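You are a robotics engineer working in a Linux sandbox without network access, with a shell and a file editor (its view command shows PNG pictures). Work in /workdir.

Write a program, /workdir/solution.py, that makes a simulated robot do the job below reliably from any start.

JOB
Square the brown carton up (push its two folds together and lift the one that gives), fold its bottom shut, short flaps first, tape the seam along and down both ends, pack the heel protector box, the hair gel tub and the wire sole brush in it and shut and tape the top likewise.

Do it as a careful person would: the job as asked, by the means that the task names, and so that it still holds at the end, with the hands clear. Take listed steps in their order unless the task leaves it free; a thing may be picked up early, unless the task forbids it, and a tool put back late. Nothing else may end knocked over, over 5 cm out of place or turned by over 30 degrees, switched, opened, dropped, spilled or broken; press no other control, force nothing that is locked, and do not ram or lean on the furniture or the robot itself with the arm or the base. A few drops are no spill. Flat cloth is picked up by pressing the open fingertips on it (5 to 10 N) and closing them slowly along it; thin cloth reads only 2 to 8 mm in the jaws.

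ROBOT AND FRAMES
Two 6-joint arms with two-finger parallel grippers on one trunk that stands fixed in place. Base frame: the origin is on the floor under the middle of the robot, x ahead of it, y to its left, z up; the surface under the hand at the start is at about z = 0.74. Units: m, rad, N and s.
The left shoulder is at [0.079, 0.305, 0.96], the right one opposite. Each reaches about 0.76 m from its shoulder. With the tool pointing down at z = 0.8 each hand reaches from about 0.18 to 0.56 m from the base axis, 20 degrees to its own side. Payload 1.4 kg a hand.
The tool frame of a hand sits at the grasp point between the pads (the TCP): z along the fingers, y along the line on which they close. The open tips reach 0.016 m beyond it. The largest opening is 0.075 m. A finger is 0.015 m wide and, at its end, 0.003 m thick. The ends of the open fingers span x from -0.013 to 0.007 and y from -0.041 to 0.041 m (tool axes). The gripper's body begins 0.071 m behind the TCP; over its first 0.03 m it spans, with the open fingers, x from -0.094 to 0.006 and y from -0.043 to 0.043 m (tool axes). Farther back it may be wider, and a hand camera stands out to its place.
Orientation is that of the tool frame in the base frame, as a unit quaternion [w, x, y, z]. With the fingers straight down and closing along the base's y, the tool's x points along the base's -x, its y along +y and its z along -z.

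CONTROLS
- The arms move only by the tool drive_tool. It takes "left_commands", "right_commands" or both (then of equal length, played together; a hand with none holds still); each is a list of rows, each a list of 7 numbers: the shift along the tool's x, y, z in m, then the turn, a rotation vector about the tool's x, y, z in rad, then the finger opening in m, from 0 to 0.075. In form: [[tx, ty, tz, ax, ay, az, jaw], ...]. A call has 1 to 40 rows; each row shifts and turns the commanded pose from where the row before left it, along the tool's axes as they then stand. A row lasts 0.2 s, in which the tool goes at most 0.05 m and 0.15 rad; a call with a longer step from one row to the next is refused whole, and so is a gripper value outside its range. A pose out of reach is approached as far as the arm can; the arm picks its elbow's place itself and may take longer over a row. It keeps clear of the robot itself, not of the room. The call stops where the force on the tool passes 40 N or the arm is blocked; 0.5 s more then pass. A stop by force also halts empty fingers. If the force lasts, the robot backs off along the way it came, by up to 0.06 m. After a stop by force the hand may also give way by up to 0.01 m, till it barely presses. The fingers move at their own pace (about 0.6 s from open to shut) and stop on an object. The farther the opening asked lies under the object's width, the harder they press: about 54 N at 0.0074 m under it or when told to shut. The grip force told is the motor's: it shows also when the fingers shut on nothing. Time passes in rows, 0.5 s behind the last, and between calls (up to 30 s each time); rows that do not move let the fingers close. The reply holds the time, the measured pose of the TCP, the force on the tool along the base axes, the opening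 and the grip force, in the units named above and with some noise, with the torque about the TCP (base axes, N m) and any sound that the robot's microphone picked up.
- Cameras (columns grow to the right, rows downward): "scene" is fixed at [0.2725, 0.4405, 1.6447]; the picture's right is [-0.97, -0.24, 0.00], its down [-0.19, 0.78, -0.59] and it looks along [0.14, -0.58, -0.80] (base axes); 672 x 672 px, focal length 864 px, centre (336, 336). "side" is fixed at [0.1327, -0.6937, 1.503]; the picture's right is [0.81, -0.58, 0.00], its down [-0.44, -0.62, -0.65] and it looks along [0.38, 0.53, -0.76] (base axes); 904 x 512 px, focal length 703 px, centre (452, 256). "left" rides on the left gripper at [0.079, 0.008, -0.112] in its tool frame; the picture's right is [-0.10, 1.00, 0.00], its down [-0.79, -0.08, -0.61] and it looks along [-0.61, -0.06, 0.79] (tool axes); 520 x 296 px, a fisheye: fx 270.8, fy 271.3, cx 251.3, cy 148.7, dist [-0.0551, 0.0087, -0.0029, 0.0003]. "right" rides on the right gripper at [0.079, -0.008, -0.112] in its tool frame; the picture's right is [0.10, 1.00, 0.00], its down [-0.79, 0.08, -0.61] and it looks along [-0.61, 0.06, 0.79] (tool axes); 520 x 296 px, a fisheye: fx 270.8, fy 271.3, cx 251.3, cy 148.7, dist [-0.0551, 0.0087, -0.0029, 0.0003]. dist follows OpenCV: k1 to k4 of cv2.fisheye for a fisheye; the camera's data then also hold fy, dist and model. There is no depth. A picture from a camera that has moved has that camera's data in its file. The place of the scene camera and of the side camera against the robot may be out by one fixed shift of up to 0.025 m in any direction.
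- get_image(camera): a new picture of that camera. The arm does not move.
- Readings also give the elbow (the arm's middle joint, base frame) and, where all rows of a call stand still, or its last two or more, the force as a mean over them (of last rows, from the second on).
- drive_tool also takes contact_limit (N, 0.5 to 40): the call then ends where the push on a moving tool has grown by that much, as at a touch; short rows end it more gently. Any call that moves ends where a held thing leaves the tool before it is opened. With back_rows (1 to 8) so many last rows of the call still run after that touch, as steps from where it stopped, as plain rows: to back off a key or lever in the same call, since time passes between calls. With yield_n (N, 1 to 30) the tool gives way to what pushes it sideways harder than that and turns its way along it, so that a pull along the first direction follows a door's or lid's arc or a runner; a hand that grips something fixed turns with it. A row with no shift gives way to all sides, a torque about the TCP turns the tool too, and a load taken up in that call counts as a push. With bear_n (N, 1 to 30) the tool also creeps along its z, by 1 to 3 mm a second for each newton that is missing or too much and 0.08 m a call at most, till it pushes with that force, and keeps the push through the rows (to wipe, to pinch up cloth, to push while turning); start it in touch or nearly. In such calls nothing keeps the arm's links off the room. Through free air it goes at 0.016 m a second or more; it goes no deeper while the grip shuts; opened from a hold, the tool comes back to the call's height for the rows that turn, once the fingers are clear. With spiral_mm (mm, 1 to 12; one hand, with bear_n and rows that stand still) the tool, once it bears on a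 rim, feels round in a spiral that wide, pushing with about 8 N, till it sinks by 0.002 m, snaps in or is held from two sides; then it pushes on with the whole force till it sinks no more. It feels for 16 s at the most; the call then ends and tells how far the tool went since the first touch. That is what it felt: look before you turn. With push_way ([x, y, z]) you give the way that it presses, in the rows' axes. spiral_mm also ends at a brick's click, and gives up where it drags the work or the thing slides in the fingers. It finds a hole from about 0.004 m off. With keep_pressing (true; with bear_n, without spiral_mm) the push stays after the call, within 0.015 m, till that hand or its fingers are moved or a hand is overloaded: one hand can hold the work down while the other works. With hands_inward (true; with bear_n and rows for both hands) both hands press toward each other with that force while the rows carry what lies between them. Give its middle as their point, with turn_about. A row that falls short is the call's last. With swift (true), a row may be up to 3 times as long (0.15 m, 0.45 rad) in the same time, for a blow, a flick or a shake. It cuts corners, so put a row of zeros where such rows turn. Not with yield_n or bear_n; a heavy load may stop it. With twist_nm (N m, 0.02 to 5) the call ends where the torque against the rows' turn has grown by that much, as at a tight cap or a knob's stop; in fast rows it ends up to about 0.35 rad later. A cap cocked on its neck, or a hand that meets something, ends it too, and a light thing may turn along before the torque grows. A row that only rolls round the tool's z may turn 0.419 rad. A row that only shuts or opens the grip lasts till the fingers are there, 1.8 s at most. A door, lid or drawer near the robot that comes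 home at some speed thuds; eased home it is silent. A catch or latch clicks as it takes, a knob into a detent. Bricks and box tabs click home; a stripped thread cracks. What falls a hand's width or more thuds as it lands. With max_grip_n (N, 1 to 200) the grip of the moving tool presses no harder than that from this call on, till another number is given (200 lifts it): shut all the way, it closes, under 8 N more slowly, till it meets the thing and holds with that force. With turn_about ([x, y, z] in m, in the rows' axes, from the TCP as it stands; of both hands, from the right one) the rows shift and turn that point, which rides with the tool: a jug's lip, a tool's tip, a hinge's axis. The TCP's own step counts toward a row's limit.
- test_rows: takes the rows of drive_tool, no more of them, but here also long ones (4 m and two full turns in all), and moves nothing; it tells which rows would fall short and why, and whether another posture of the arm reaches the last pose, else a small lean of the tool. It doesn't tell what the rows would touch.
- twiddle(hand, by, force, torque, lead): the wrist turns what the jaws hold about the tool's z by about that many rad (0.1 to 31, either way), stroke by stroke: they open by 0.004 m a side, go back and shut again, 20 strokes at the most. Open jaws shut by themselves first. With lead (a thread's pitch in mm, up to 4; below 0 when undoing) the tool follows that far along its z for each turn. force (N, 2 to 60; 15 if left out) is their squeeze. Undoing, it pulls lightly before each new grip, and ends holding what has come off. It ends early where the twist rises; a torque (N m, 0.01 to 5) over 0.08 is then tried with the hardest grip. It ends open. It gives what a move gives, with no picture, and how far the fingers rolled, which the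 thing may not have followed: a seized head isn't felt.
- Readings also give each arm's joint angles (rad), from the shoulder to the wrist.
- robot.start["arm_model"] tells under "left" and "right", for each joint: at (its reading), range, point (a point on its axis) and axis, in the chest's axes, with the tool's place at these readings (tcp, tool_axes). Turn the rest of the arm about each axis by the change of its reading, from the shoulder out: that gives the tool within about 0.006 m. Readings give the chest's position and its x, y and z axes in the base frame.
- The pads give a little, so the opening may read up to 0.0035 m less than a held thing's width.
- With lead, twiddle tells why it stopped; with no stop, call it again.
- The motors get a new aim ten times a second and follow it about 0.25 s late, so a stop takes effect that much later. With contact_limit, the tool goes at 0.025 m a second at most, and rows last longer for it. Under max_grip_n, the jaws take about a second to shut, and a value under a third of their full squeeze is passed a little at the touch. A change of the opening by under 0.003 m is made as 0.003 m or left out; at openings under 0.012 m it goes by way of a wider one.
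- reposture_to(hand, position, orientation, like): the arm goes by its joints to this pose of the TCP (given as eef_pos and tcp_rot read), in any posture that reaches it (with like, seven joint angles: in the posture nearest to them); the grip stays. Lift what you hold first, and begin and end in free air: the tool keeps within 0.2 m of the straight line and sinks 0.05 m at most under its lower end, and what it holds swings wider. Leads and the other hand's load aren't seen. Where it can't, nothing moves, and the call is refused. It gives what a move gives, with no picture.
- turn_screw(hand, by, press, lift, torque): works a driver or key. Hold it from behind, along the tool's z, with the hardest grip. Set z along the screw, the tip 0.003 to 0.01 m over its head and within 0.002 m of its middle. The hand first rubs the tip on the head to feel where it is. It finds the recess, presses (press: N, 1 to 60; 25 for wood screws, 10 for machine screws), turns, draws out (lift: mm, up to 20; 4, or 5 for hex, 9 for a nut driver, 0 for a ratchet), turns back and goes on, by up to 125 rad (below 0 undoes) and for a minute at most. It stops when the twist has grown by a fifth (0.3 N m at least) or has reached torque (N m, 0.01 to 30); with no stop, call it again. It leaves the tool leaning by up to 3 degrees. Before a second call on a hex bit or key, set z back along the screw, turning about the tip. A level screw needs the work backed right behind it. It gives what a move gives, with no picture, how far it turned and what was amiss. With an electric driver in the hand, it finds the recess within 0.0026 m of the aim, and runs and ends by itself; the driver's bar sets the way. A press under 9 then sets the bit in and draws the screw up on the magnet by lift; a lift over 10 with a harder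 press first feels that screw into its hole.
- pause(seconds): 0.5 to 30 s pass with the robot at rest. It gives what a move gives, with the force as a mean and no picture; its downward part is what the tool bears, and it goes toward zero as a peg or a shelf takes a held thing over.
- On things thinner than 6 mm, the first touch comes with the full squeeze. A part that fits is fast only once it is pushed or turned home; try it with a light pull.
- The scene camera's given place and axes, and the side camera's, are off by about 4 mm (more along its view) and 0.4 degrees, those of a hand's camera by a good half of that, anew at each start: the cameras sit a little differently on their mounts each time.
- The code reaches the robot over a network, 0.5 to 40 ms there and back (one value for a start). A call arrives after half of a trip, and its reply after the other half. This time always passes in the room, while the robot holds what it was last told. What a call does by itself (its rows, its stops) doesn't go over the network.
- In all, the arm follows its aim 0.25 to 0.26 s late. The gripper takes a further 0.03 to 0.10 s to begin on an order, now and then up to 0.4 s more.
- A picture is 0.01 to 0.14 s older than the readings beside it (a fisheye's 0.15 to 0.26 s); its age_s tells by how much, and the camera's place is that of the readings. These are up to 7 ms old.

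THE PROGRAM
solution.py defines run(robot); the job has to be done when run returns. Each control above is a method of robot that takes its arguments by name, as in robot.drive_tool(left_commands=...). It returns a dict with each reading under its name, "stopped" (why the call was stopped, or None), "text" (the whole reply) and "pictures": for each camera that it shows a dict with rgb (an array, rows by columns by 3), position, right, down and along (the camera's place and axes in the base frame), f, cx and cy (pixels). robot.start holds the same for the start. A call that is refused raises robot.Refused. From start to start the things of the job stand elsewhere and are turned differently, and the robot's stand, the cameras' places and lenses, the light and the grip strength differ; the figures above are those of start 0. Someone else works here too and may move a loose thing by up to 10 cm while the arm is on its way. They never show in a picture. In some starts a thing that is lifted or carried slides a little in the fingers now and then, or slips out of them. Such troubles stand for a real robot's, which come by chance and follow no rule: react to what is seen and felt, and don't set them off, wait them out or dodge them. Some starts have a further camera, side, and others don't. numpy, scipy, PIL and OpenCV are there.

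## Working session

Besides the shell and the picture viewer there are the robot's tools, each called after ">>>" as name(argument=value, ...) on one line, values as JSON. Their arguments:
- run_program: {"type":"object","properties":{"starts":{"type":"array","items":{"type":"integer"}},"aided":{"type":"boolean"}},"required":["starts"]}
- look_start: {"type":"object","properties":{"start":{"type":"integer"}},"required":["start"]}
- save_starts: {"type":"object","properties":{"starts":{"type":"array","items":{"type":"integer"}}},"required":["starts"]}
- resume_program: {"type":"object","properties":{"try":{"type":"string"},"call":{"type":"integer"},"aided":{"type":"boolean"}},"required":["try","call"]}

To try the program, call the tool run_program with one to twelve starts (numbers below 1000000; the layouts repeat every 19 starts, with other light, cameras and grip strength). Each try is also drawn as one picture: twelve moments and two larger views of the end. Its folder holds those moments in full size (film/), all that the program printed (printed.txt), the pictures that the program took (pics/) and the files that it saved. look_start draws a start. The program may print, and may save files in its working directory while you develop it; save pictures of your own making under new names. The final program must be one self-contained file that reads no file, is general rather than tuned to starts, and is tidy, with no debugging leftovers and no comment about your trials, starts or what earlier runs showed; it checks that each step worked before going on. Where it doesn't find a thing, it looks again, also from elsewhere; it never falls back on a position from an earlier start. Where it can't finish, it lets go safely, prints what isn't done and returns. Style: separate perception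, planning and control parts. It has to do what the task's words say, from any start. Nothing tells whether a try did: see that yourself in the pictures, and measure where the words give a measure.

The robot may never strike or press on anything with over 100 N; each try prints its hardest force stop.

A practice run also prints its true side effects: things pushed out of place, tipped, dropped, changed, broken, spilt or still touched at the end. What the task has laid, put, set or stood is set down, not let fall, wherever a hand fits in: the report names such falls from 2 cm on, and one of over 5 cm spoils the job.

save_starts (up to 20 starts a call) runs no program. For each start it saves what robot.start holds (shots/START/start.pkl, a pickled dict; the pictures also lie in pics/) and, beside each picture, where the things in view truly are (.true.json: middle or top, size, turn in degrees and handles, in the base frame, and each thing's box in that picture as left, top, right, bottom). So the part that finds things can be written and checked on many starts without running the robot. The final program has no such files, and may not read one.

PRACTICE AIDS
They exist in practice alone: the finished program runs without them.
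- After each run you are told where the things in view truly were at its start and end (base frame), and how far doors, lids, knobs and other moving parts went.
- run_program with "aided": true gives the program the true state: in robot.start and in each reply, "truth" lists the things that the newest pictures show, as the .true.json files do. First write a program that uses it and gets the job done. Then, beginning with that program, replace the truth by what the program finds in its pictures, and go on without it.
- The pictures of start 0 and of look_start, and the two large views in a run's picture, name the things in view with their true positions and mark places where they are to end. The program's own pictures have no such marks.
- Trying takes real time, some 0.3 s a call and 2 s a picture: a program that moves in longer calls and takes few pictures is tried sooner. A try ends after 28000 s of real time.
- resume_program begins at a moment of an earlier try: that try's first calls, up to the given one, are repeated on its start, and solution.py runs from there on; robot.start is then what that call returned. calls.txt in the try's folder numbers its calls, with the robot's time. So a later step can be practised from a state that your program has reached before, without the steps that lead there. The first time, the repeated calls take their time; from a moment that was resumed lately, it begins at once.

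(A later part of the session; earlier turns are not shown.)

```bash
cd /workdir && cat src/b9_plans.py
```

```text
# =============================================================================
# Planning: how to hold the hand
# =============================================================================

def spread_turns():
    """Tool axes spread evenly over all ways in which the fingers point down or level."""
    out = []
    for slant in np.arange(0, 100, 9) * DEG:
        for heading in np.linspace(0, 2 * math.pi, max(1, round(36 * math.sin(slant))), endpoint=False):
            lean = rot(vec(math.sin(heading), -math.cos(heading), 0) * slant)
            out += [lean @ hand(roll) for roll in np.arange(-180, 180, 15) * DEG]
    return np.array(out)


TURNS = spread_turns()
TIP = vec(-0.003, 0, 0.016)  # the middle of the ends of the fingers
OPEN, SHUT, PINCH_JAW = 0.075, 0.0, 0.05
ALL = object()


def turns_about(y, slants=np.arange(-90, 91, 5) * DEG):
    """Tool axes for fingers that close along a level line, either way round."""
    return np.concatenate([rot(np.outer(slants, y)) @ axes(-Z, y * sign) for sign in (1, -1)])


def touching(point, normal, turns, jaw=0.0):
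    """Tool poses whose fingertips just touch a face over one of its points."""
    proud = np.abs(normal @ turns)[..., :2] @ vec(0.007, jaw / 2 + 0.003)
    return pose(point + proud[..., None] * normal - turns @ TIP, turns)


class Stage:
    """One moment of a move: the poses to choose from, the push to exert and what stands round the arm."""

    def __init__(self, poses, space, push=np.zeros(3)):
        self.poses, self.space, self.push = poses, space, push


def choose(arm, stages, jaw, cost=0.0, least=0.0):
    """The pick among the stages' poses that leaves most reach and room, as a path; None where there is none."""
    margin = np.min([arm.kin.margin(s.poses) for s in stages], 0)
    able = np.flatnonzero((margin > 0.05) & np.isfinite(cost))
    if not len(able):
        return None
    margin = np.min([arm.margin(s.poses[able], s.push) for s in stages], 0)
    score = np.where(margin > 0.05, 3 * np.minimum(margin, 0.3), -np.inf) - np.broadcast_to(cost, len(stages[0].poses))[able]
    order = np.argsort(-score)[:2000]
    able, score, held = able[order], score[order], arm.held(jaw)
    room = np.min([s.space.room(arm.body.balls(arm.kin.joints(s.poses[able]), held)) for s in stages], 0)
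    score = np.where(room >= least, score + 75 * np.minimum(room, 0.02), -np.inf)
    best = int(score.argmax())
    arm.note = (round(float(margin[order][best]), 2), round(float(room[best]), 4), round(float(room.max()), 4))
    return [(s.poses[able[best]], s.push) for s in stages] if np.isfinite(score[best]) else None


def around(blocks, carton=None, touched=(), balls=None):
    """The blocks, the table and the carton as obstacles; the fingertips may touch the table and the panels named."""
    panels = carton.panels() if carton else {}
    touched = panels if touched is ALL else touched
    return Obstacles([*blocks, *(b for k, b in panels.items() if k not in touched)], balls,
                     [TABLE_TOP, *(panels[k] for k in touched)])


def clearance(carton, blocks):
    """How far the carton's panels stay from the blocks."""
    grid = np.array([(x, 0, z) for x in (-1, -0.5, 0, 0.5, 1) for z in (-1, 0, 1)])
    points = np.vstack([apply(panel.frame, grid * panel.half) for panel in carton.panels().values()])
    return Obstacles(blocks).distances(np.column_stack([points, np.zeros(len(points))])).min() if blocks else np.inf


def each(choices, turns):
    """Every one of the choices with every one of the turns, as two arrays of equal length."""
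    choices = np.asarray(choices, float)
    return np.repeat(choices, len(turns), 0), np.tile(turns, (len(choices), 1, 1))


def balls_along(arm, path, jaw):
    return [arm.balls(T, jaw) for T, _ in path]


# =============================================================================
# Planning: squaring the carton and moving it
# =============================================================================

SQUEEZES = np.array([(2, 8), (3, 16), (5, 20), (9, 20), (14, 20), (20, 18), (28, 16), (38, 14), (50, 11), (65, 9), (80, 8),
                     (92, 6), (102, 3)]) * (DEG, 1)  # opening of the sleeve, and the push between its folds
OVERBEND = np.array([105, 115, 125, 135, 141]) * DEG


def plan_slide(left, right, sheet, goal, blocks):
    """Paths for two fingertips that press on the flat carton and drag it to another place."""
    spots = np.array([(x, 0.007, z) for x in (-0.13, -0.065, 0, 0.065, 0.13) for z in (-0.085, 0, 0.085)])
    places = [sheet.moved(blend(sheet.frame, goal.frame, s)) for s in np.linspace(0, 1, 5)]
    paths, pivot = {}, None
    for arm, outward in ((left, Y), (right, -Y)):
        spot, turns = each(spots, TURNS[TURNS[:, 2, 2] < -0.6][::3])
        cost = 1.0 + turns[:, 2, 2] - 4 * (spot @ (sheet.frame[:3, :3] + goal.frame[:3, :3]).T) @ outward
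        if pivot is not None:
            cost = np.where(np.linalg.norm(spot - pivot, axis=1) > 0.16, cost, np.inf)
        others = balls_along(left, paths[left], SHUT) if paths else [None] * 9
        moments = [(places[0], 0.035, 0), (places[0], 0, 0), *((c, 0, 8) for c in places), (goal, 0, 0), (goal, 0.035, 0)]
        paths[arm] = choose(arm, [Stage(touching(apply(c.frame, spot) + Z * h, Z, turns), around(blocks, c, ALL, balls), -Z * push)
                                  for (c, h, push), balls in zip(moments, others)], SHUT, cost, 0.004)
        if paths[arm] is None:
            return None
        pivot = apply(inverse(sheet.frame), apply(paths[arm][1][0], TIP))
    return paths


def plan_squeeze(left, right, sheet, blocks, gauge, lean):
    """Paths that push the folds together: the left fingertip stays on the table and the right one lifts its fold.

    A fold gives only if it is pushed at the height of its crease. Both hands lean outward with one finger on the table,
    so that the edge of the other finger is at that height; gauge is the opening of the right hand for this. The right
    one goes on alone till the sleeve is bent so far over that it springs back to square, and then lets it come up.
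    """
    u = sheet.frame[:3, 0]
    v = np.cross(Z, u)
    near_fold = vec(*sheet.foot[:2], TABLE + Carton.CARD) - u * Carton.LENGTH / 2
    yaws, signs = np.tile(np.arange(-24, 25, 4) * DEG, 2), np.repeat([1, -1], 13)

    def wall(opening):
        return u * math.cos(opening) + Z * math.sin(opening)

    def diagonal(opening):
        return u * Carton.LENGTH + wall(opening) * Carton.WIDTH

    def stage(edge, slant, jaw, opening, push):
        turns = rot(np.outer(yaws, Z)) @ rot(v * slant) @ axes(-Z, np.outer(signs, u))
        to_edge = TIP - np.sign(slant) * np.outer(signs, Y) * (jaw / 2 + 0.003)
        back = np.sign(slant) * np.outer(0.007 * np.abs(np.sin(yaws)), u)
        sleeve = Carton.lying(*sheet.foot, math.pi / 2 - opening)
        return Stage(pose(edge + back - (turns @ to_edge[..., None])[..., 0], turns), around(blocks, sleeve, ALL), push)

    def far_stage(opening, push, offset=0.0):
        slant = np.interp(opening, (50 * DEG, 135 * DEG), (35 * DEG, 12 * DEG))
        return stage(near_fold + diagonal(opening) + offset, slant, gauge, opening, push)

    flat = SQUEEZES[0, 0]
    stages = [stage(near_fold + Z * h - u * 0.016, -lean, SHUT, flat, -Z * push) for h, push in ((0.04, 0), (0, 3))]
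    stages += [stage(near_fold, -lean, SHUT, min(a, 85 * DEG), unit(diagonal(a)) @ u * u * push - Z * 3) for a, push in SQUEEZES]
    near = choose(left, stages, SHUT, np.abs(yaws))
    stages = [far_stage(flat, -Z * push, Z * h + u * 0.016) for h, push in ((0.04, 0), (0, 3))]
    stages += [far_stage(a, -unit(diagonal(a)) * push - Z * 3 * (a == flat)) for a, push in SQUEEZES]
    stages += [far_stage(a, -wall(a) * 6 + np.cross(wall(a), v) * 4.5) for a in OVERBEND]
    stages += [far_stage(a * DEG, -wall(a * DEG) * push, Z * h) for a, push, h in ((120, 3, 0), (100, 1, 0.003), (85, 0, 0.01))]
    far = choose(right, stages, gauge, np.abs(yaws))
    return None if near is None or far is None else {left: near, right: far}


def pinches(offsets):
    """Ways to pinch a flap over its free edge, in the flap's frame, and how far along the edge each of them is."""
    slants = np.arange(-75, 76, 5) * DEG
    inward = np.outer(np.sin(slants), X) - np.outer(np.cos(slants), Z)
    along, turns = each(offsets, np.concatenate([axes(inward, Y), axes(inward, -Y)]))
    return along, pose(np.outer(along, X) + vec(0, Carton.CARD / 2, 0.048), turns)


def plan_carry(arm, carton, goal, blocks, balls):
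    """A path for a hand that pinches a long flap at the +z end, lifts the carton, turns it and sets it down.

    The hand cannot be held level near the table, so it bends the flap of a lying carton up a little as it takes it.
    """
    lying = carton.frame[2, 2] < 0.5
    level = TABLE + 0.15 if lying else carton.frame[2, 3] + 0.02
    lifted = [shifted(T, Z * (level - T[2, 3])) for T in (carton.frame, goal)]
    places = [*(blend(*lifted, s) for s in np.linspace(0.2 * lying, 1, 7)), shifted(goal, -Z * 0.003)]
    if min(clearance(carton.moved(T), blocks) for T in places) < 0.008:
        return None
    along, pinch = pinches(np.arange(-0.06, 0.061, 0.02))
    bend = -18 * DEG * lying
    moments = [(carton.frame, bend, 0.055), (carton.frame, bend, 0), *((T, 0, 0) for T in places), (places[-1], 0, 0.055)]
    for side in (FAR,) if lying else (FAR, NEAR):
        stages = []
        for T, angle, back in moments:
            there = carton.moved(T)
            solid = [panel for key, panel in there.panels().items() if key != (side, 1)]
            grip = there.flap(side, 1, there.flaps[1][side] + angle) @ pinch @ pose(-Z * back)
            stages.append(Stage(grip, around(blocks + solid, balls=balls)))
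        path = choose(arm, stages, PINCH_JAW, 6 * np.abs(along) + 0.5 * np.abs(pinch[:, 0, 2]), 0.002)
        if path:
            return path
    return None


# =============================================================================
# Planning: shutting the flaps
# =============================================================================

SHORTS_IN = {LEFT: 90 * DEG, RIGHT: 90 * DEG}
BRACING = 42 * DEG  # from this angle on a short flap keeps the sleeve square
LEFT_SPOTS = [(50 * DEG, 0.012, 0.052), (144 * DEG, 0.012, 0.042)]
NEAR_SPOTS = [(90 * DEG, 0.02, 0.05)]
TRAPPING = 54 * DEG  # from this angle on a long flap holds the short ones down


def plan_roll(arm, carton, blocks):
    """A path for fingers that pinch the far flap at its left end and turn it in about its hinge."""
    along = np.sign(carton.flap(FAR, 1)[:3, 0] @ carton.frame[:3, 0])
    slants = np.arange(40, 131, 5) * DEG
    inward = np.outer(np.sin(slants), X * along) - np.outer(np.cos(slants), Z)
    pinch = pose((-along * 0.078, Carton.CARD / 2, 0.047), np.concatenate([axes(inward, Y), axes(inward, -Y)]))
    back = pinch @ pose(-Z * 0.055)
    first = carton.flaps[1][FAR]
    moments = [(first, back, 0), (first, pinch, 0), *((a, pinch, 10) for a in np.linspace(first, max(first, TRAPPING), 4))]
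    moments += [(a * DEG, pinch, 10) for a in (64, 74, 82)] + [(66 * DEG, pinch, 4), (50 * DEG, pinch, 0), (50 * DEG, back, 0)]
    stages = []
    for angle, grip, push in moments:
        state = carton.folded({**SHORTS_IN, FAR: angle})
        solid = [panel for key, panel in state.panels().items() if key not in ((FAR, 1), (LEFT, 1))]
        stages.append(Stage(state.flap(FAR, 1) @ grip, around(blocks + solid), -Z * push))
    return choose(arm, stages, 0.01, 0.3 * np.tile(np.abs(slants - 75 * DEG), 2), -0.016)


def plan_fold(arm, carton, side, spots, blocks, others):
    """A path for a fingertip that folds a flap in, turning a little with it, and then leaves it.

    Each spot is an angle of the flap, with the tip's place along the hinge and its distance from the hinge.
    For each of the nine steps, others holds the balls of the other arm.
    """
    angles = np.linspace(min(carton.flaps[1][side], spots[-1][0]), spots[-1][0], 9)
    stages, into = [], []
    for angle, off, balls in zip([angles[0], *angles], [0.014] + [0] * 9, [others[0], *others]):
        state = carton.folded({side: angle})
        flap = state.flap(side, 1)
        turns = rot(flap[:3, 0] * 0.3 * (angle - angles[4])) @ TURNS
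        x, z = (np.interp(angle, *np.transpose(spots)[[0, k]]) for k in (1, 2))
        point = apply(flap, vec(x * np.sign(flap[:3, 0] @ carton.frame[:3, 1 - side % 2]), Carton.CARD + off, z))
        touched = [(side, 0)] + [(k, 1) for k in range(4) if k == side or state.flaps[1][k] > 70 * DEG]
        stages.append(Stage(touching(point, flap[:3, 1], turns), around(blocks, state, touched, balls)))
        into.append(-turns[:, :, 2] @ flap[:3, 1])
    stages = [Stage(stages[0].poses @ pose(-Z * 0.035), stages[0].space), *stages,
              stages[-4], Stage(shifted(stages[-4].poses, Z * 0.04), stages[-4].space)]
    glancing = np.where(np.min(into, 0) < 0.1, np.inf, 2 * np.maximum(0, 0.3 - np.array(into)).mean(0))
    return choose(arm, stages, SHUT, glancing, -0.002)


def plan_brace(arm, carton, blocks):
    """A path for fingers that pinch the right flap and turn it part way in, where it keeps the sleeve square.

    The hand slants far to the near side, to leave room for the other one.
    """
    _, pinch = pinches([0.025 * np.sign(carton.flap(RIGHT, 1)[:3, 0] @ carton.frame[:3, 1])])
    square = Carton(carton.frame, 0.0, carton.flaps)
    first = carton.flaps[1][RIGHT]
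    moments = [(carton, first, 0.05, 0), (carton, first, 0, 0), (square, first, 0, 3),
               *((square, a, 0, 5) for a in np.linspace(first, max(first, BRACING), 4)[1:]),
               *((square, max(first, 15 * DEG), *rest) for rest in ((0, 5), (0, 0), (0.05, 0)))]
    stages = []
    for state, angle, back, push in moments:
        solid = [panel for key, panel in state.panels().items() if key != (RIGHT, 1)]
        stages.append(Stage(state.flap(RIGHT, 1, angle) @ shifted(pinch, Z * back), around(blocks + solid), -Z * push))
    return choose(arm, stages, 0.02, 10 * np.abs(stages[2].poses[:, :3, 2] @ carton.frame[:3, 1] - 0.8))


def plan_right_flap(arm, carton, blocks, balls):
    """A path for open fingers that fold the right flap in and then hold both short flaps down.

    The hand leans: its lower finger folds the right flap and its upper one lands on the left flap. It starts near the far
    wall, which is held, or the sleeve would shear and jam the flap.
    """
    u, f = carton.frame[:3, 0], carton.frame[:3, 1]
    turns = np.array([rot(Z * yaw) @ rot(u * pitch) @ rot(f * lean) @ axes(-Z, u * sign) for sign in (1, -1)
                      for yaw in np.array([-12, -6, 0, 6, 12]) * DEG for pitch in np.arange(-10, 51, 5) * DEG
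                      for lean in np.array([25, 30]) * DEG])
    aside, turns = each([-0.02, -0.01, 0, 0.01, 0.02], turns)
    lower = turns[:, :, 1] * np.sign(turns[:, :, 1] @ u)[:, None] * (OPEN / 2 + 0.002)
    stages = []
    for angle, off, corner in ((0, 0.02, 1), (0, 0, 1), (20, 0, 1), (40, 0, 1), (60, 0, 1), (80, 0, 0.6), (100, 0, 0.2)):
        state = carton.folded({RIGHT: max(angle * DEG, carton.flaps[1][RIGHT])})
        flap = state.flap(RIGHT, 1)
        along = flap[:3, 0] * np.sign(flap[:3, 0] @ f)
        point = apply(flap, (0, Carton.CARD + 0.002 + off, 0.049)) + np.outer(corner * 0.03 + (1 - corner) * aside, along)
        stages.append(Stage(pose(point - lower - turns @ TIP, turns), around(blocks, state, [(RIGHT, 1), (LEFT, 1)], balls)))
    held = carton.folded({LEFT: 95 * DEG, RIGHT: 130 * DEG})
    for x, z, far in ((-0.03, 0.02, 0), (-0.048, 0.02, 0), (-0.048, -0.002, 0), (-0.048, -0.002, TRAPPING)):
        upper = apply(carton.frame, (x, 0, Carton.HINGE[0] + z)) + np.outer(aside, f)
        stages.append(Stage(pose(upper + lower - turns @ TIP, turns), around(blocks, held.folded({FAR: far}), [(LEFT, 1), (RIGHT, 1)], balls)))
    stages.append(Stage(stages[-1].poses @ pose(-Z * 0.08), stages[-1].space))
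    return choose(arm, stages, OPEN, 10 * np.abs(aside), -0.004)


CLAMPING = [(0.055, OPEN), (0.03, OPEN), (0.02, 0.07), (0.012, 0.055), (0.006, 0.04), (0, 0.03), (-0.003, 0.03)]


def plan_clamp(arm, carton, blocks):
    """A path for open fingers that come down on both long flaps and draw together as these shut."""
    u, f = carton.frame[:3, 0], carton.frame[:3, 1]
    turns = turns_about(f)
    shut = around(blocks, carton.folded(dict.fromkeys(range(4), 90 * DEG)), ALL)
    seam = apply(carton.frame, (-0.05, 0, Carton.HINGE[1] + Carton.CARD))
    stages = [Stage(touching(seam + Z * height, Z, turns), shut) for height, _ in CLAMPING]
    stages.append(Stage(stages[-1].poses, shut, -Z * 14))
    path = choose(arm, stages, 0.06, 2 * np.abs(turns[:, :, 2] @ u - 0.65))
    return path and path[:-1]
```

```bash
cd /workdir && cat src/c_control.py src/b1_things.py
```

```text
# =============================================================================
# Control
# =============================================================================

ROW_TIME, MAX_ROWS = 0.2, 40
SIDES = ("left", "right")
STIFFNESS = vec(80, 80, 80, 10, 10, 10)  # N m per rad, from the shoulder to the wrist
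LEVERS = vec(0.5, 0.5, 0.35, 0.25, 0.19, 0.06)  # about how far the fingertips are from each joint's axis
FINGERTIP = vec(0, 0, 0.016)
NO_FORCE = np.zeros(3)


class Trouble(Exception):
    """A step that did not work."""


class Arm:
    """One arm: its model, its last reading, the pose aimed at and the pose that it was told for that."""

    def __init__(self, side, reading, model):
        self.side = side
        self.kin = Kinematics(model[side], np.array(reading["chest position"]))
        self.body = Body(self.kin)
        self.read(reading)
        self.aim, self.told = self.pose.copy(), self.pose.copy()
        self.push, self.point = NO_FORCE, FINGERTIP  # the force that this point of the tool is to exert
        self.weight, self.weight_at = 0.0, vec(0, 0, 0)  # what the hand carries
        self.cargo = np.zeros((0, 4))
        self.trim = np.zeros(6)  # what is added to the joints against friction and unforeseen loads
        self.jaw = OPEN if self.width > OPEN - 0.003 else self.width

    def read(self, reading):
        w, x, y, z = reading[self.side + "_tcp_rot"]
        self.pose = pose(reading[self.side + "_eef_pos"], Rotation.from_quat([x, y, z, w]).as_matrix())
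        self.force = np.array(reading.get(self.side + "_mean force", reading[self.side + "_ft_force"]))
        self.moment = np.array(reading[self.side + "_moment"])
        self.width = reading[self.side + "_grip_width"]
        self.q = np.array(reading[self.side + "_joint angles"])[[0, 1, 3, 4, 5, 6]]

    @property
    def lag(self):
        """From where the working point is to where it is aimed, leaving out the way in which it pushes."""
        lag = apply(self.aim, self.point) - apply(self.pose, self.point)
        return lag - self.push * (self.push @ lag) / max(self.push @ self.push, 1e-9)

    def give(self, T, push):
        """The posture at a pose, and how far its soft joints give way under the load and the push."""
        q = self.kin.joints(T)
        torque = sum((force[..., None, :] @ self.kin.jacobian(q, apply(T, point))[..., :3, :])[..., 0, :]
                     for point, force in ((self.point, push), (self.weight_at, Z * self.weight)))
        return q, torque / STIFFNESS

    def loaded(self, T, push):
        """The pose to tell so that the soft arm stands at T while it bears its load and pushes."""
        q, give = self.give(T, push)
        return self.kin.forward(q + give + self.trim) @ inverse(self.kin.forward(q)) @ T

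    def retrim(self, most):
        """Make up for what the arm trails behind its aim, with about so many newtons at most."""
        limit = most * LEVERS / STIFFNESS
        wanted = shifted(self.aim, apply(self.pose, self.point) + self.lag - apply(self.aim, self.point))
        self.trim = np.clip(self.trim + 0.8 * (self.kin.joints(wanted) - self.kin.joints(self.pose)), -limit, limit)

    def margin(self, T, push=NO_FORCE):
        """How far (rad) the arm stays from its limits at a pose, and at the pose that it is told for that."""
        q, give = self.give(T, push)
        return np.minimum(self.kin.margin(T), self.kin.slack(q + give))

    def held(self, jaw=None):
        """The balls that ride on the tool: its cargo, then the hand."""
        return np.vstack([self.cargo, self.body.hand(max(self.jaw, self.width) if jaw is None else jaw)])

    def balls(self, T=None, jaw=None):
        """The room that the arm takes from the other one."""
        return guarded(self.body.balls(self.kin.joints(self.aim if T is None else T), self.held(jaw)))


class Rig:
    """The robot, driven by tool poses in the base frame. A stage is a pose, or a pose and a push."""

    def __init__(self, robot, model=None):
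        self.robot = robot
        self.left, self.right = self.arms = [Arm(s, robot.start, model or robot.start["arm_model"]) for s in SIDES]
        self.reply = robot.start

    def note(self, reply):
        self.reply = reply
        for arm in self.arms:
            arm.read(reply)
        return reply

    def follow(self, paths, jaws=None, speed=0.15, spin=0.6, **options):
        """Lead the arms through their lists of stages, in step. Returns why it stopped early, or None."""
        jaws = jaws or {}
        arms = [a for a in self.arms if a in paths or a in jaws]
        steps = {a: [(a.aim, a.push, a.told)] for a in arms}
        for i in range(max([len(p) for p in paths.values()] + [1])):
            goals = {}
            for a in arms:
                stage = paths[a][min(i, len(paths[a]) - 1)] if a in paths else (a.aim, a.push)
                aim, push = stage if isinstance(stage, tuple) else (stage, NO_FORCE)
                goals[a] = (aim, push, a.loaded(aim, push) if a in paths else a.told)
            gaps = [gap(steps[a][-1][2], goals[a][2]) for a in arms]
            count = max(1, *(math.ceil(max(d / speed, r / spin) / ROW_TIME - 1e-6) for d, r in gaps))
            for a in arms:
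                start, goal = steps[a][-1], goals[a]
                steps[a] += [(blend(start[0], goal[0], s), (1 - s) * start[1] + s * goal[1], blend(start[2], goal[2], s))
                             for s in np.arange(1, count + 1) / count]
        for a in arms:
            a.jaw = float(np.clip(jaws.get(a, a.jaw), SHUT, OPEN))
        for first in range(0, len(steps[arms[0]]) - 1, MAX_ROWS):
            parts = {a: steps[a][first:first + MAX_ROWS + 1] for a in arms}
            rows = {a.side + "_commands": [self._row(A[2], B[2], a.jaw) for A, B in zip(p, p[1:])]
                    for a, p in parts.items()}
            reply = self.note(self.robot.drive_tool(**rows, **options))
            stopped = reply["stopped"] or ("out of reach" if "out of reach" in reply["text"] else None)
            for a in arms:
                a.aim, a.push, a.told = (a.pose.copy(), NO_FORCE, a.pose.copy()) if stopped else parts[a][-1]
                a.trim = a.trim * (not stopped)
            if stopped:
                return stopped
        return None

    @staticmethod
    def _row(A, B, jaw):
        step = inverse(A) @ B
        return [float(v) for v in (*step[:3, 3], *rotvec(step[:3, :3]), jaw)]

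    def move(self, arm, *path, jaw=None, **options):
        return self.follow({arm: list(path)}, {} if jaw is None else {arm: jaw}, **options)

    def other(self, arm):
        return self.right if arm is self.left else self.left

    def travel(self, arm, goal, blocks, jaw=None, speed=0.24):
        """Take an arm through free air to a pose, round the blocks and the other arm."""
        arm.trim = np.zeros(6)
        held = arm.held(None if jaw is None else max(jaw, arm.width))
        route = find_route(arm.body, held, Obstacles(blocks, self.other(arm).balls()),
                           arm.kin.joints(arm.aim), arm.kin.joints(goal))
        if route is None:
            raise Trouble("the %s arm has no free way" % arm.side)
        path = []
        for a, b in zip(route, route[1:]):
            count = max(1, math.ceil(np.abs(b - a).max() / 0.02))
            path += [arm.kin.forward(a + (b - a) * k / count) for k in range(1, count + 1)]
        rows = [arm.aim]
        for T, ahead in zip(path, path[1:]):
            far, turn = gap(rows[-1], ahead)
            if max(far / speed, turn / 0.7) > 0.9 * ROW_TIME:
                rows.append(T)
        return self.move(arm, *rows[1:], goal, jaw=jaw, speed=speed, spin=0.7)

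    def reposture(self, arm, goal):
        """Go to a pose by the joints; this also ties the robot's commanded pose to the one on record."""
        told = arm.loaded(goal, NO_FORCE)
        x, y, z, w = Rotation.from_matrix(told[:3, :3]).as_quat()
        self.note(self.robot.reposture_to(hand=arm.side, position=told[:3, 3].tolist(), orientation=[w, x, y, z]))
        arm.aim, arm.push, arm.told = goal, NO_FORCE, told

    def creep(self, paths, most=10.0, jaws=None, near=0.005, tries=3, speed=0.06, **options):
        """Lead the arms through their stages, catching up at each, so that they keep to the way against resistance."""
        for i in range(max(len(p) for p in paths.values())):
            for _ in range(tries):
                stopped = self.follow({a: [p[min(i, len(p) - 1)]] for a, p in paths.items()},
                                      {a: j[i] for a, j in (jaws or {}).items()}, speed=speed, **options)
                if stopped:
                    return stopped
                for a in paths:
                    a.retrim(most)
                if all(np.linalg.norm(a.lag) < near for a in paths):
                    break
        return None

    def settle(self, arm, rounds=2):
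        """Take out what the soft arm trails behind its aim in free air."""
        for _ in range(rounds):
            if max(np.multiply(gap(arm.pose, arm.aim), (1, 0.1))) < 0.002:
                break
            arm.retrim(8.0)
            self.move(arm, arm.aim)

    def grip(self, arm, jaw, **options):
        return self.follow({}, {arm: jaw}, **options)

    def rest(self, seconds=0.5):
        self.note(self.robot.pause(seconds=seconds))


TABLE = 0.74
RIGHT, FAR, LEFT, NEAR = range(4)


class Block:
    """A box that the arms keep clear of."""

    def __init__(self, frame, size):
        self.frame, self.half = frame, np.asarray(size, float) / 2


TABLE_TOP = Block(pose((0.73, 0, TABLE - 0.05)), (1.0, 2.4, 0.1))


class Carton:
    """The carton: origin in its middle, x along the long walls, z from the bottom to the top.

    Sides 0 to 3 face +x, +y, -x and -y. The ends are -1 (bottom) and 1 (top). The skew is how far the short walls
    are from square, and a flap's angle counts inward from the plane of its wall.
    """

    LENGTH, WIDTH, CARD, FLAP = 0.2, 0.13, 0.0036, 0.066
    HINGE = (0.0443, 0.0482)  # from the middle to the flaps of a short and of a long wall

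    def __init__(self, frame, skew=0.0, flaps=None):
        self.frame, self.skew = frame, skew
        self.flaps = {end: np.zeros(4) if flaps is None else np.array(flaps[end], float) for end in (-1, 1)}

    def moved(self, frame):
        return Carton(frame, self.skew, self.flaps)

    def folded(self, angles):
        """The same carton with some of the flaps at its +z end, by side, at other angles."""
        other = self.moved(self.frame)
        for side, angle in angles.items():
            other.flaps[1][side] = angle
        return other

    @classmethod
    def lying(cls, x, y, yaw, skew=0.0):
        """The carton on its near wall, whose middle is at x and y, with the +z end to the right of its x."""
        turn = rot(Z * yaw) @ rot(X * math.pi / 2)
        middle = vec(math.sin(skew), math.cos(skew), 0) * cls.WIDTH / 2 + Y * cls.CARD
        return cls(pose(vec(x, y, TABLE) + turn @ middle, turn), skew)

    def standing(self, x, y, yaw):
        """The same carton stood on its -z end."""
        shut = self.flaps[-1][FAR] > 45 * DEG
        return self.moved(pose((x, y, TABLE + self.HINGE[1] + (self.CARD if shut else self.FLAP)), rot(Z * yaw)))

    def flipped(self):
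        """The same carton with the names of its two ends exchanged."""
        flaps = {end: self.flaps[-end][[RIGHT, NEAR, LEFT, FAR]] for end in (-1, 1)}
        return Carton(self.frame @ pose(R=rot(X * math.pi)), -self.skew, flaps)

    def reversed(self):
        """The same carton with the names of its opposite sides exchanged."""
        return Carton(self.frame @ pose(R=rot(Z * math.pi)), self.skew, {end: np.roll(self.flaps[end], 2) for end in (-1, 1)})

    @property
    def foot(self):
        """Of a lying carton: x, y and yaw of the wall that it lies on."""
        return (*self.wall(NEAR)[:2, 3], yaw_of(self.frame))

    def span(self, side):
        return self.LENGTH if side % 2 else self.WIDTH

    def wall(self, side, end=1):
        """A wall's frame: origin in the middle of its inner face, y outward, z toward that end."""
        sin, cos = math.sin(self.skew), math.cos(self.skew)
        sign = 1 if side < 2 else -1
        middle, out = (vec(sin, cos, 0) * self.WIDTH / 2, Y) if side % 2 else (X * self.LENGTH / 2, vec(cos, -sin, 0))
        return self.frame @ pose(sign * middle, axes(Z * end, sign * out))

    def flap(self, side, end, angle=None):
        """A flap's frame: origin in the middle of its hinge, y outward, z toward its free edge."""
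        angle = self.flaps[end][side] if angle is None else angle
        return self.wall(side, end) @ pose(Z * self.HINGE[side % 2], rot(X * angle))

    def panels(self):
        """The walls (side, 0) and the flaps (side, end) as blocks."""
        out = {}
        for side in range(4):
            out[side, 0] = Block(self.wall(side) @ pose(Y * self.CARD / 2),
                                 (self.span(side), self.CARD, 2 * self.HINGE[side % 2]))
            for end in (-1, 1):
                out[side, end] = Block(self.flap(side, end) @ pose((0, self.CARD / 2, self.FLAP / 2)),
                                       (self.span(side) - 0.005, self.CARD, self.FLAP))
        return out
```

```bash
cd /workdir && cat src/dbg.py exp/j2.py exp/j1.py exp/s1.py exp/gun.py exp/h1.py tools/mk.sh
```

```text
# ---- development helpers
import pickle, sys, os, json
np.set_printoptions(precision=4, suppress=True, linewidth=200)
MEM={}
import io
class _P(pickle.Pickler):
    def persistent_id(s,o): return o.__name__ if isinstance(o,type) and globals().get(o.__name__) is o and o.__module__==__name__ else None
    def reducer_override(s,o):
        if type(o).__module__==__name__ and not isinstance(o,type) and hasattr(o,'__dict__') and not callable(o): return (object.__new__,(type(o),),o.__dict__)
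        return NotImplemented
class _U(pickle.Unpickler):
    def persistent_load(s,n): return globals()[n]
def pdump(o,f):
    with open(f,'wb') as h: _P(h).dump(o)
def pload(f):
    with open(f,'rb') as h: return _U(h).load()
def _key(r):
    return '/workdir/states/'+'_'.join(str(v) for v in [r['time_s'],*r['left_eef_pos'],*r['right_eef_pos']])+'.pkl'
def mark(rig,tag=''):
    """remember the bookkeeping so that a try can be resumed here"""
    rig.rest(); MEM['n']=rig.robot.n
    pdump(dict(arms=[{k:v for k,v in a.__dict__.items() if k not in ('kin','body','pose','force','moment','width','q')} for a in rig.arms],mem=MEM),_key(rig.reply))
    print('MARK',tag,'t',rig.reply['time_s'],'call',rig.robot.n)
class Counter:
    def __init__(s,r): s._r=r; s.n=0; s.start=r.start; s.Refused=r.Refused
    def __getattr__(s,k):
        f=getattr(s._r,k)
        def g(**kw):
            s.n+=1
            return f(**kw)
        return g
def get_rig(robot):
    robot=Counter(robot)
    rig=Rig(robot, robot.start.get('arm_model') or pickle.load(open('/workdir/shots/0/start.pkl','rb'))['arm_model'])
    r=robot.start; now=np.array([r['time_s'],*r['left_eef_pos'],*r['right_eef_pos']])
    cand=sorted((np.linalg.norm((np.array(f[:-4].split('_'),float)-now)*([0.002]+[1]*6)),-os.path.getmtime('/workdir/states/'+f),f) for f in os.listdir('/workdir/states'))
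    if r['time_s']>0: print('resume at',now,'nearest',cand[0][0])
    if r['time_s']>0 and cand[0][0]<0.03:
        d=pload('/workdir/states/'+cand[0][2])
        if 'arms' in d:
            for a,v in zip(rig.arms,d['arms']): a.__dict__.update(v)
        else:
            for a,t,j in zip(rig.arms,d['told'],d['jaw']): a.told=t; a.aim=t; a.jaw=j
        MEM.update(d['mem']); robot.n=MEM.get('n',0)
    return rig
def tip_pose(p,R):
    return pose(np.array(p)-0.016*R[:,2],R)
def flat_frame(th):
    c=th['brown carton']
    return pose([c['centre'][0],c['centre'][1],0.74],rot(Z*c['yaw']*DEG))
def things(reply):
    t=reply.get('truth')
    if t is None: return {}
    if isinstance(t,dict): t=t.get('things',t)
    return {x['name']:x for x in t}
def tr(rig, names=None):
    th=things(rig.reply)
    out=[]
    c=th.get('brown carton')
    w=th.get('brown carton left wall') or th.get('brown carton right wall')
    if w and w['now']>60: out.append(box_str(th))
    elif c: out.append(f"C{c['centre']} y{c['yaw']:.0f} t{c['tilt']}".replace(', ',' '))
    g=lambda n: f"{th['brown carton '+n]['now']:.0f}" if 'brown carton '+n in th else '?'
    if th:
        out.append('W '+g('left wall')+' '+g('right wall'))
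        for e in ('bottom','top'): out.append(e[0]+' '+' '.join(g(f'{s} {e} flap') for s in ('left','right','front','back')))
    for n in names or []:
        if n in th: out.append(f"{n.split()[-1]} {th[n]['centre']} y{th[n]['yaw']} t{th[n].get('tilt')}".replace(', ',' '))
    return '|'.join(out)
def I(v,k=1): return '('+' '.join(f'{x*k:.0f}' for x in v)+')'
def st(rig, tag, arms=None, names=None):
    s=f"[{tag}] "
    for a in (rig.arms if arms is None else arms):
        d=a.pose[:3,3]-a.aim[:3,3]
        s+=f"{a.side[0].upper()}{I(a.pose[:3,3],1000)} lag{I(d,1000)} F{I(a.force)} "
    extra=''
    print(s+tr(rig,names), ('STOP '+str(rig.reply['stopped'])[:80]) if rig.reply.get('stopped') else '', extra or '')
_n=[0]
def snap(rig, tag, *cams):
    for c in cams:
        r=rig.robot.get_image(camera=c)
        if 'truth' in r: rig.reply=dict(rig.reply, truth=r['truth'])
        p=r['pictures'][c]
        _n[0]+=1
        cv2.imwrite(f"s{_n[0]:03d}_{tag}_{c}.png", p['rgb'][:,:,::-1])
        pickle.dump(dict(pic=p, truth=things(r), q={a.side:a.q for a in rig.arms}, pose={a.side:a.pose for a in rig.arms}), open(f"s{_n[0]:03d}_{tag}_{c}.pkl",'wb'))

LOG=[]
_follow=Rig.follow
def _logged(self,*a,**k):
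    for arm,p in a[0].items():
        m=min(arm.kin.margin(arm.loaded(*(s if isinstance(s,tuple) else (s,NO_FORCE)))) for s in p)
        if m<0.01: print('!!MARGIN',arm.side,round(m,3))
    r=_follow(self,*a,**k)
    extra=[l for l in self.reply['text'].split('\n') if not l.startswith(('time_s','left_','right_','chest','left joints allow','right joints allow')) and 'stops so far' not in l]
    if extra: print('  <'+' | '.join(extra)[:200].replace('heard: ','')+'>',end='')
    LOG.append(dict(t=self.reply['time_s'],stop=r,truth=things(self.reply),**{x.side:dict(told=x.told.copy(),aim=x.aim.copy(),text=self.reply['text'],pose=x.pose.copy(),q=x.q.copy(),F=x.force.copy(),M=x.moment.copy(),w=x.width) for x in self.arms}))
    with open('log.pkl','ab') as f: pickle.dump(LOG[-1],f)
    return r
Rig.follow=_logged
def load_log(d):
    out=[]
    with open(d+'/log.pkl','rb') as f:
        while True:
            try: out.append(pickle.load(f))
            except EOFError: return out

def true_carton(th):
    NAMES={0:'right',1:'front',2:'left',3:'back'}
    g=lambda n: th.get('brown carton'+n)
    w=g(' left wall') or g(' right wall')
    ang=w['now'] if w else 180-g(' back wall')['now'] if g(' back wall') else 90
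    c=Carton(np.eye(4),(ang-90)*DEG); A=[];B=[]
    for s,n in NAMES.items():
        t=g('' if n=='front' else f' {n} wall')
        if t: A.append(apply(c.wall(s),[0,0.0018,0])); B.append(t['centre'])
        for e,en in ((-1,'bottom'),(1,'top')):
            t=g(f' {n} {en} flap')
            if t: A.append(c.flap(s,e)[:3,3]); B.append(t['pivot']); c.flaps[e][s]=t['now']*DEG
    A=np.array(A);B=np.array(B)
    if len(A)<3: return None
    R=Rotation.align_vectors(B-B.mean(0),A-A.mean(0))[0].as_matrix()
    c.frame=pose(B.mean(0)-R@A.mean(0),R)
    return c
def box_str(th):
    c=true_carton(th)
    return '?' if c is None else f"box{I(c.frame[:3,3],1000)} yaw{yaw_of(c.frame)/DEG:.0f} up{I(c.frame[:3,2],100)}"
def true_blocks(th, carton=True, skip=()):
    out=[]
    for n,t in th.items():
        if 'size' in t and 'centre' in t and not n.startswith('brown') and n not in skip:
            out.append(Block(pose(t['centre'],rot(Z*t['yaw']*DEG)),t['size']))
    if carton and true_carton(th): out+=list(true_carton(th).panels().values())
    return out
def see(rig,cams=('scene','side')):
    """merge what the fixed cameras truly show into MEM['th']"""
    th={k:v for k,v in MEM.get('th',{}).items() if not k.startswith('brown')}
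    for c in cams:
        try: th.update(things(rig.robot.get_image(camera=c)))
        except rig.robot.Refused: pass
    MEM['th']=th; rig.reply=dict(rig.reply,truth=list(th.values()))
    return th
def why(arm,stages,jaw,k=3):
    """which stage, ball and block bind the best reachable candidates"""
    m=np.min([arm.margin(s.poses,s.push) for s in stages],0); ok=np.flatnonzero(m>0.05)
    if not len(ok): print('no reach; best',m.max(),[round(float(arm.margin(s.poses,s.push).max()),2) for s in stages]); return
    B=[arm.body.balls(arm.kin.joints(s.poses[ok]),arm.held(jaw)) for s in stages]
    room=np.array([s.space.room(b) for s,b in zip(stages,B)])
    for j in np.argsort(-room.min(0))[:k]:
        i=room[:,j].argmin(); d=stages[i].space.distances(B[i][j]); w=np.unravel_index(d.argmin(),d.shape)
        print(' z',I(stages[i].poses[ok[j]][:3,2],100),'x',I(stages[i].poses[ok[j]][:3,0],100),'rooms',I(room[:,j],1000),'ball,block',int(w[0]),int(w[1]),I([d.min()],1000))

def named_like(c,R):
    z180=lambda c: Carton(c.frame@pose(R=rot(Z*math.pi)),c.skew,{e:np.roll(c.flaps[e],2) for e in (-1,1)})
    return max((c,c.flipped(),z180(c),z180(c.flipped())),key=lambda k:np.trace(k.frame[:3,:3].T@R))
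def true_sheet(th):
    F=flat_frame(th); return Carton.lying(F[0,3],F[1,3],yaw_of(F),88*DEG)
def cs(c): return f"c{I(c.frame[:3,3],1000)} yaw{yaw_of(c.frame)/DEG:.0f} z{I(c.frame[:3,2],100)} sk{c.skew/DEG:.0f} +{I(c.flaps[1]/DEG)} -{I(c.flaps[-1]/DEG)}"

class TrueEye:
    """stands in for perception while the steps are developed"""
    def __init__(s,rig):
        s.rig=rig; s.carton=None; s.th={}
        if 'eye' in MEM: s.__dict__.update(MEM['eye'])
        else: s.th.update(things(rig.robot.start))
    def save(s): MEM['eye']={k:v for k,v in s.__dict__.items() if k!='rig'}
    def look(s,expected=None,cams=('scene','side')):
        th={}
        for c in cams:
            try: th.update(things(s.rig.robot.get_image(camera=c)))
            except s.rig.robot.Refused: pass
        old=expected or s.carton; CTX.pop('R',None); s.th={k:v for k,v in s.th.items() if not k.startswith('brown')}; s.th.update(th)
        c=true_carton(th)
        if c is not None:
            if old is None: old=true_sheet(th)
            s.carton=named_like(c,old.frame[:3,:3])
        s.save(); return s.carton
    def blocks(s,skip=()): return true_blocks(s.th,False,skip)

CTX={}
def DBG(*a): print(*a)
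def MARK(): mark(CTX['rig'])
def SHOW(tag,cams=('scene',)):
    rig=CTX['rig']; th={}
    for c in cams: th.update(things(rig.robot.get_image(camera=c)))
    c=true_carton(th); old=CTX['eye'].carton
    if c is not None and old is not None: c=named_like(c,CTX.get('R',old.frame[:3,:3])); CTX['R']=c.frame[:3,:3]
    print(f'[{tag}]',cs(c) if c else '?',*[a.side[0].upper()+I(apply(a.pose,a.point)-apply(a.aim,a.point),1000)+I(a.force) for a in rig.arms])
def get_job(robot):
    rig=get_rig(robot); eye=TrueEye(rig); CTX.update(rig=rig,eye=eye); return Job(rig,eye)
def run(robot):
    j=get_job(robot); c=j.eye.look()
    try: j.fold_flaps(); j.park(j.right); j.clamp(); MARK()
    except Trouble as e: print('TROUBLE',e)
def run(robot):
    j=get_job(robot); c=j.eye.look(); j.park(j.right)
    j.carry([c.standing(0.40,-0.22,a*DEG) for a in (-56,-62,-70)]); MARK()
    j.fold_flaps(); j.park(j.right); j.clamp(); MARK()
def go(rig,eye,paths,jaw):
    for a,p in paths.items(): rig.travel(a,p[0][0],[TABLE_TOP]+eye.blocks()+list(eye.carton.panels().values()),jaw=jaw)
    for a in paths: rig.settle(a)
def cut(paths,i,j=None): return {a:p[i:j] for a,p in paths.items()}
def run(robot):
    rig=get_rig(robot); L,R=rig.arms; eye=TrueEye(rig); c=eye.look(); print(cs(c))
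    p=plan_squeeze(L,R,c,eye.blocks(),0.005,33*DEG); print(L.note,R.note); rig.follow({},{L:SHUT,R:0.005}); go(rig,eye,p,None)
    def show(tag):
        c=eye.look(('scene',)); print(tag,f'open {90-c.skew/DEG:.0f} tilt {c.frame[2,0]/DEG:.0f} AB {np.linalg.norm(apply(L.pose,TIP)-apply(R.pose,TIP))*1000:.0f} L',I(apply(L.pose,TIP)-apply(L.aim,TIP),1000),I(L.force),'R',I(apply(R.pose,TIP)-apply(R.aim,TIP),1000),I(R.force),I(c.foot[:2],1000),round(c.foot[2]/DEG))
    for i in range(1,15): rig.follow(cut(p,i,i+1),speed=0.06); show(i)
    if eye.carton.skew>60*DEG: return
    mark(rig)
    rig.move(R,p[R][15]); rig.move(L,(L.aim,NO_FORCE),shifted(p[L][0][0],-c.frame[:3,0]*0.06+Z*0.03),speed=0.1); show('L off')
    for s in p[R][16:]: rig.move(R,s,speed=0.06); show('o')
    rig.move(R,shifted(R.aim,Z*0.04+c.frame[:3,0]*0.02)); rig.rest(3); show('end'); mark(rig)
ROLLER=vec(0.1415,-0.0505,0); RR=0.012
GUN_BALLS=np.array([(x,-0.0177,0,0.015) for x in (-0.145,-0.12,-0.095,-0.07)]+[(0.034+0.032*math.cos(a),0.008+0.032*math.sin(a),0,0.031) for a in np.arange(8)*math.pi/4]+[(0.1,-0.035,0,0.028),(0.135,-0.045,0,0.026),(-0.02,-0.01,-0.01,0.022)])
def gun_frame(th):
    g=th['red tape gun']
    return pose(g['centre'],rot(Z*g['yaw']*DEG))
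def gun_at(p,t,tilt):
    G=rot(np.cross(Z,t)*tilt)@np.column_stack([-Z,-t,np.cross(Z,t)])
    return pose(p-G@ROLLER,G)
def fetch_gun(rig):
    L,R=rig.arms; th=see(rig); G=gun_frame(th); B=true_blocks(th)
    nat=pose([-0.062,-0.0177,0.0],hand()); rev=pose([-0.045,-0.0177,-0.002],hand(math.pi)); up=lambda T,h: shifted(T,Z*h)
    rig.travel(R,up(G@nat,0.09),B,jaw=OPEN); rig.settle(R); rig.move(R,G@nat); rig.settle(R); rig.grip(R,SHUT)
    G2=pose([0.47,-0.54,0.769],rot(Z*62*DEG)); R.weight=3.6; R.weight_at=apply(inverse(nat),[0.015,0,0])
    rig.move(R,up(G@nat,0.03),up(G2@nat,0.03),G2@nat); R.weight=0; rig.move(R,G2@nat); rig.grip(R,OPEN); rig.move(R,up(R.aim,0.09))
    th=see(rig); G2=gun_frame(th); B=true_blocks(th)
    rig.travel(R,up(G2@rev,0.09),B); rig.settle(R); rig.move(R,G2@rev); rig.settle(R); rig.grip(R,SHUT)
    hold=MEM['hold']=inverse(R.pose)@gun_frame(see(rig)); R.aim=R.pose.copy()
    R.weight=3.6; R.weight_at=apply(hold,[0.015,0,0]); R.point=apply(hold,ROLLER); R.cargo=placed(hold,GUN_BALLS)
    rig.move(R,up(R.aim,0.06)); print('hold',I(hold[:3,3],1000),R.width)
def roller(rig,c):
    R=rig.right; return I(apply(inverse(c.frame),apply(R.pose,R.point))-vec(0.1036,0,0.0518),1000)
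def plan_steady(L,c,blocks,balls,push=13):
    spots=np.array([(x,y,0.0518) for x in (0.0,0.03,0.06) for y in (0,0.03)]); T=np.tile(TURNS[::2],(len(spots),1,1)); P=np.repeat(apply(c.frame,spots),len(TURNS[::2]),0)
    sp=Obstacles(blocks,balls,list(c.panels().values()))
    return choose(L,[Stage(touching(P+Z*h,Z,T),sp,-Z*f) for h,f in ((0.03,0),(0,push))],0.0,1.5*(1+T[:,2,2]))
def run(robot):
    rig=get_rig(robot); L,R=rig.arms
    hold=MEM['hold']
    th=see(rig); c=true_carton(th).upright(); B=true_blocks(th,False,skip=['red tape gun']); u=c.frame[:3,0]; A=B+list(c.panels().values())
    at=lambda x,z,tilt: gun_at(apply(c.frame,[x,0,z]),-u,tilt*DEG)@inverse(hold)
    E=0.1036+RR; H=0.0518+RR
    def go(x,z,a,f,tries=2):
        rig.creep({R:[(at(x,z,a),f)]},most=10,tries=tries,speed=0.05); print(roller(rig,c),I(R.force@c.frame[:3,:3]),end=' ')
    go(-0.1,H,58,-Z*5); go(-0.115,H-0.002,60,-Z*1); go(-E-0.01,0.04,62,NO_FORCE)
    p=plan_steady(L,c,B,np.vstack([R.balls(at(-E,z,a)) for z,a in ((0.04,62),(0,62),(0,48))])); print(L.note)
    rig.travel(L,p[0][0],A,jaw=SHUT); rig.settle(L); rig.creep({L:[p[1][0],p[1]]},tries=2); st(rig,'held',[L]); mark(rig)
    for z in (0.038,0.02,0.005): go(-E,z,62,u*5)
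    snap(rig,'down','scene','side'); mark(rig)
    for a in (50,42,34,26,18):
        if a==34:
            go(-E,0.005,50,NO_FORCE,1); L.trim*=0; rig.move(L,p[0][0]); rig.travel(L,pose([0.3,0.42,0.98],hand(0.3)),A)
        print('\n',a,end=''); go(-E+0.002*(a<40),0.005,a,u*4*(a>40),1)
        if 'snap' in rig.reply['text']: break
    rig.move(R,at(-E-0.04,0.02,a),speed=0.05); L.trim*=0; rig.move(L,shifted(L.pose,Z*0.03)); rig.travel(L,pose([0.4,0.3,1.0],hand(-1.2,0.6)),A); see(rig); st(rig,'off',[]); snap(rig,'cut','scene','side','left'); mark(rig)
#!/bin/bash
# usage: mk.sh exp/foo.py  -> builds an experiment as solution.py
cd /workdir
cat $(ls src/[a-d]_*.py src/[a-d][0-9]_*.py 2>/dev/null | sort) src/dbg.py "$@" > solution.py
python3 -m py_compile solution.py
```

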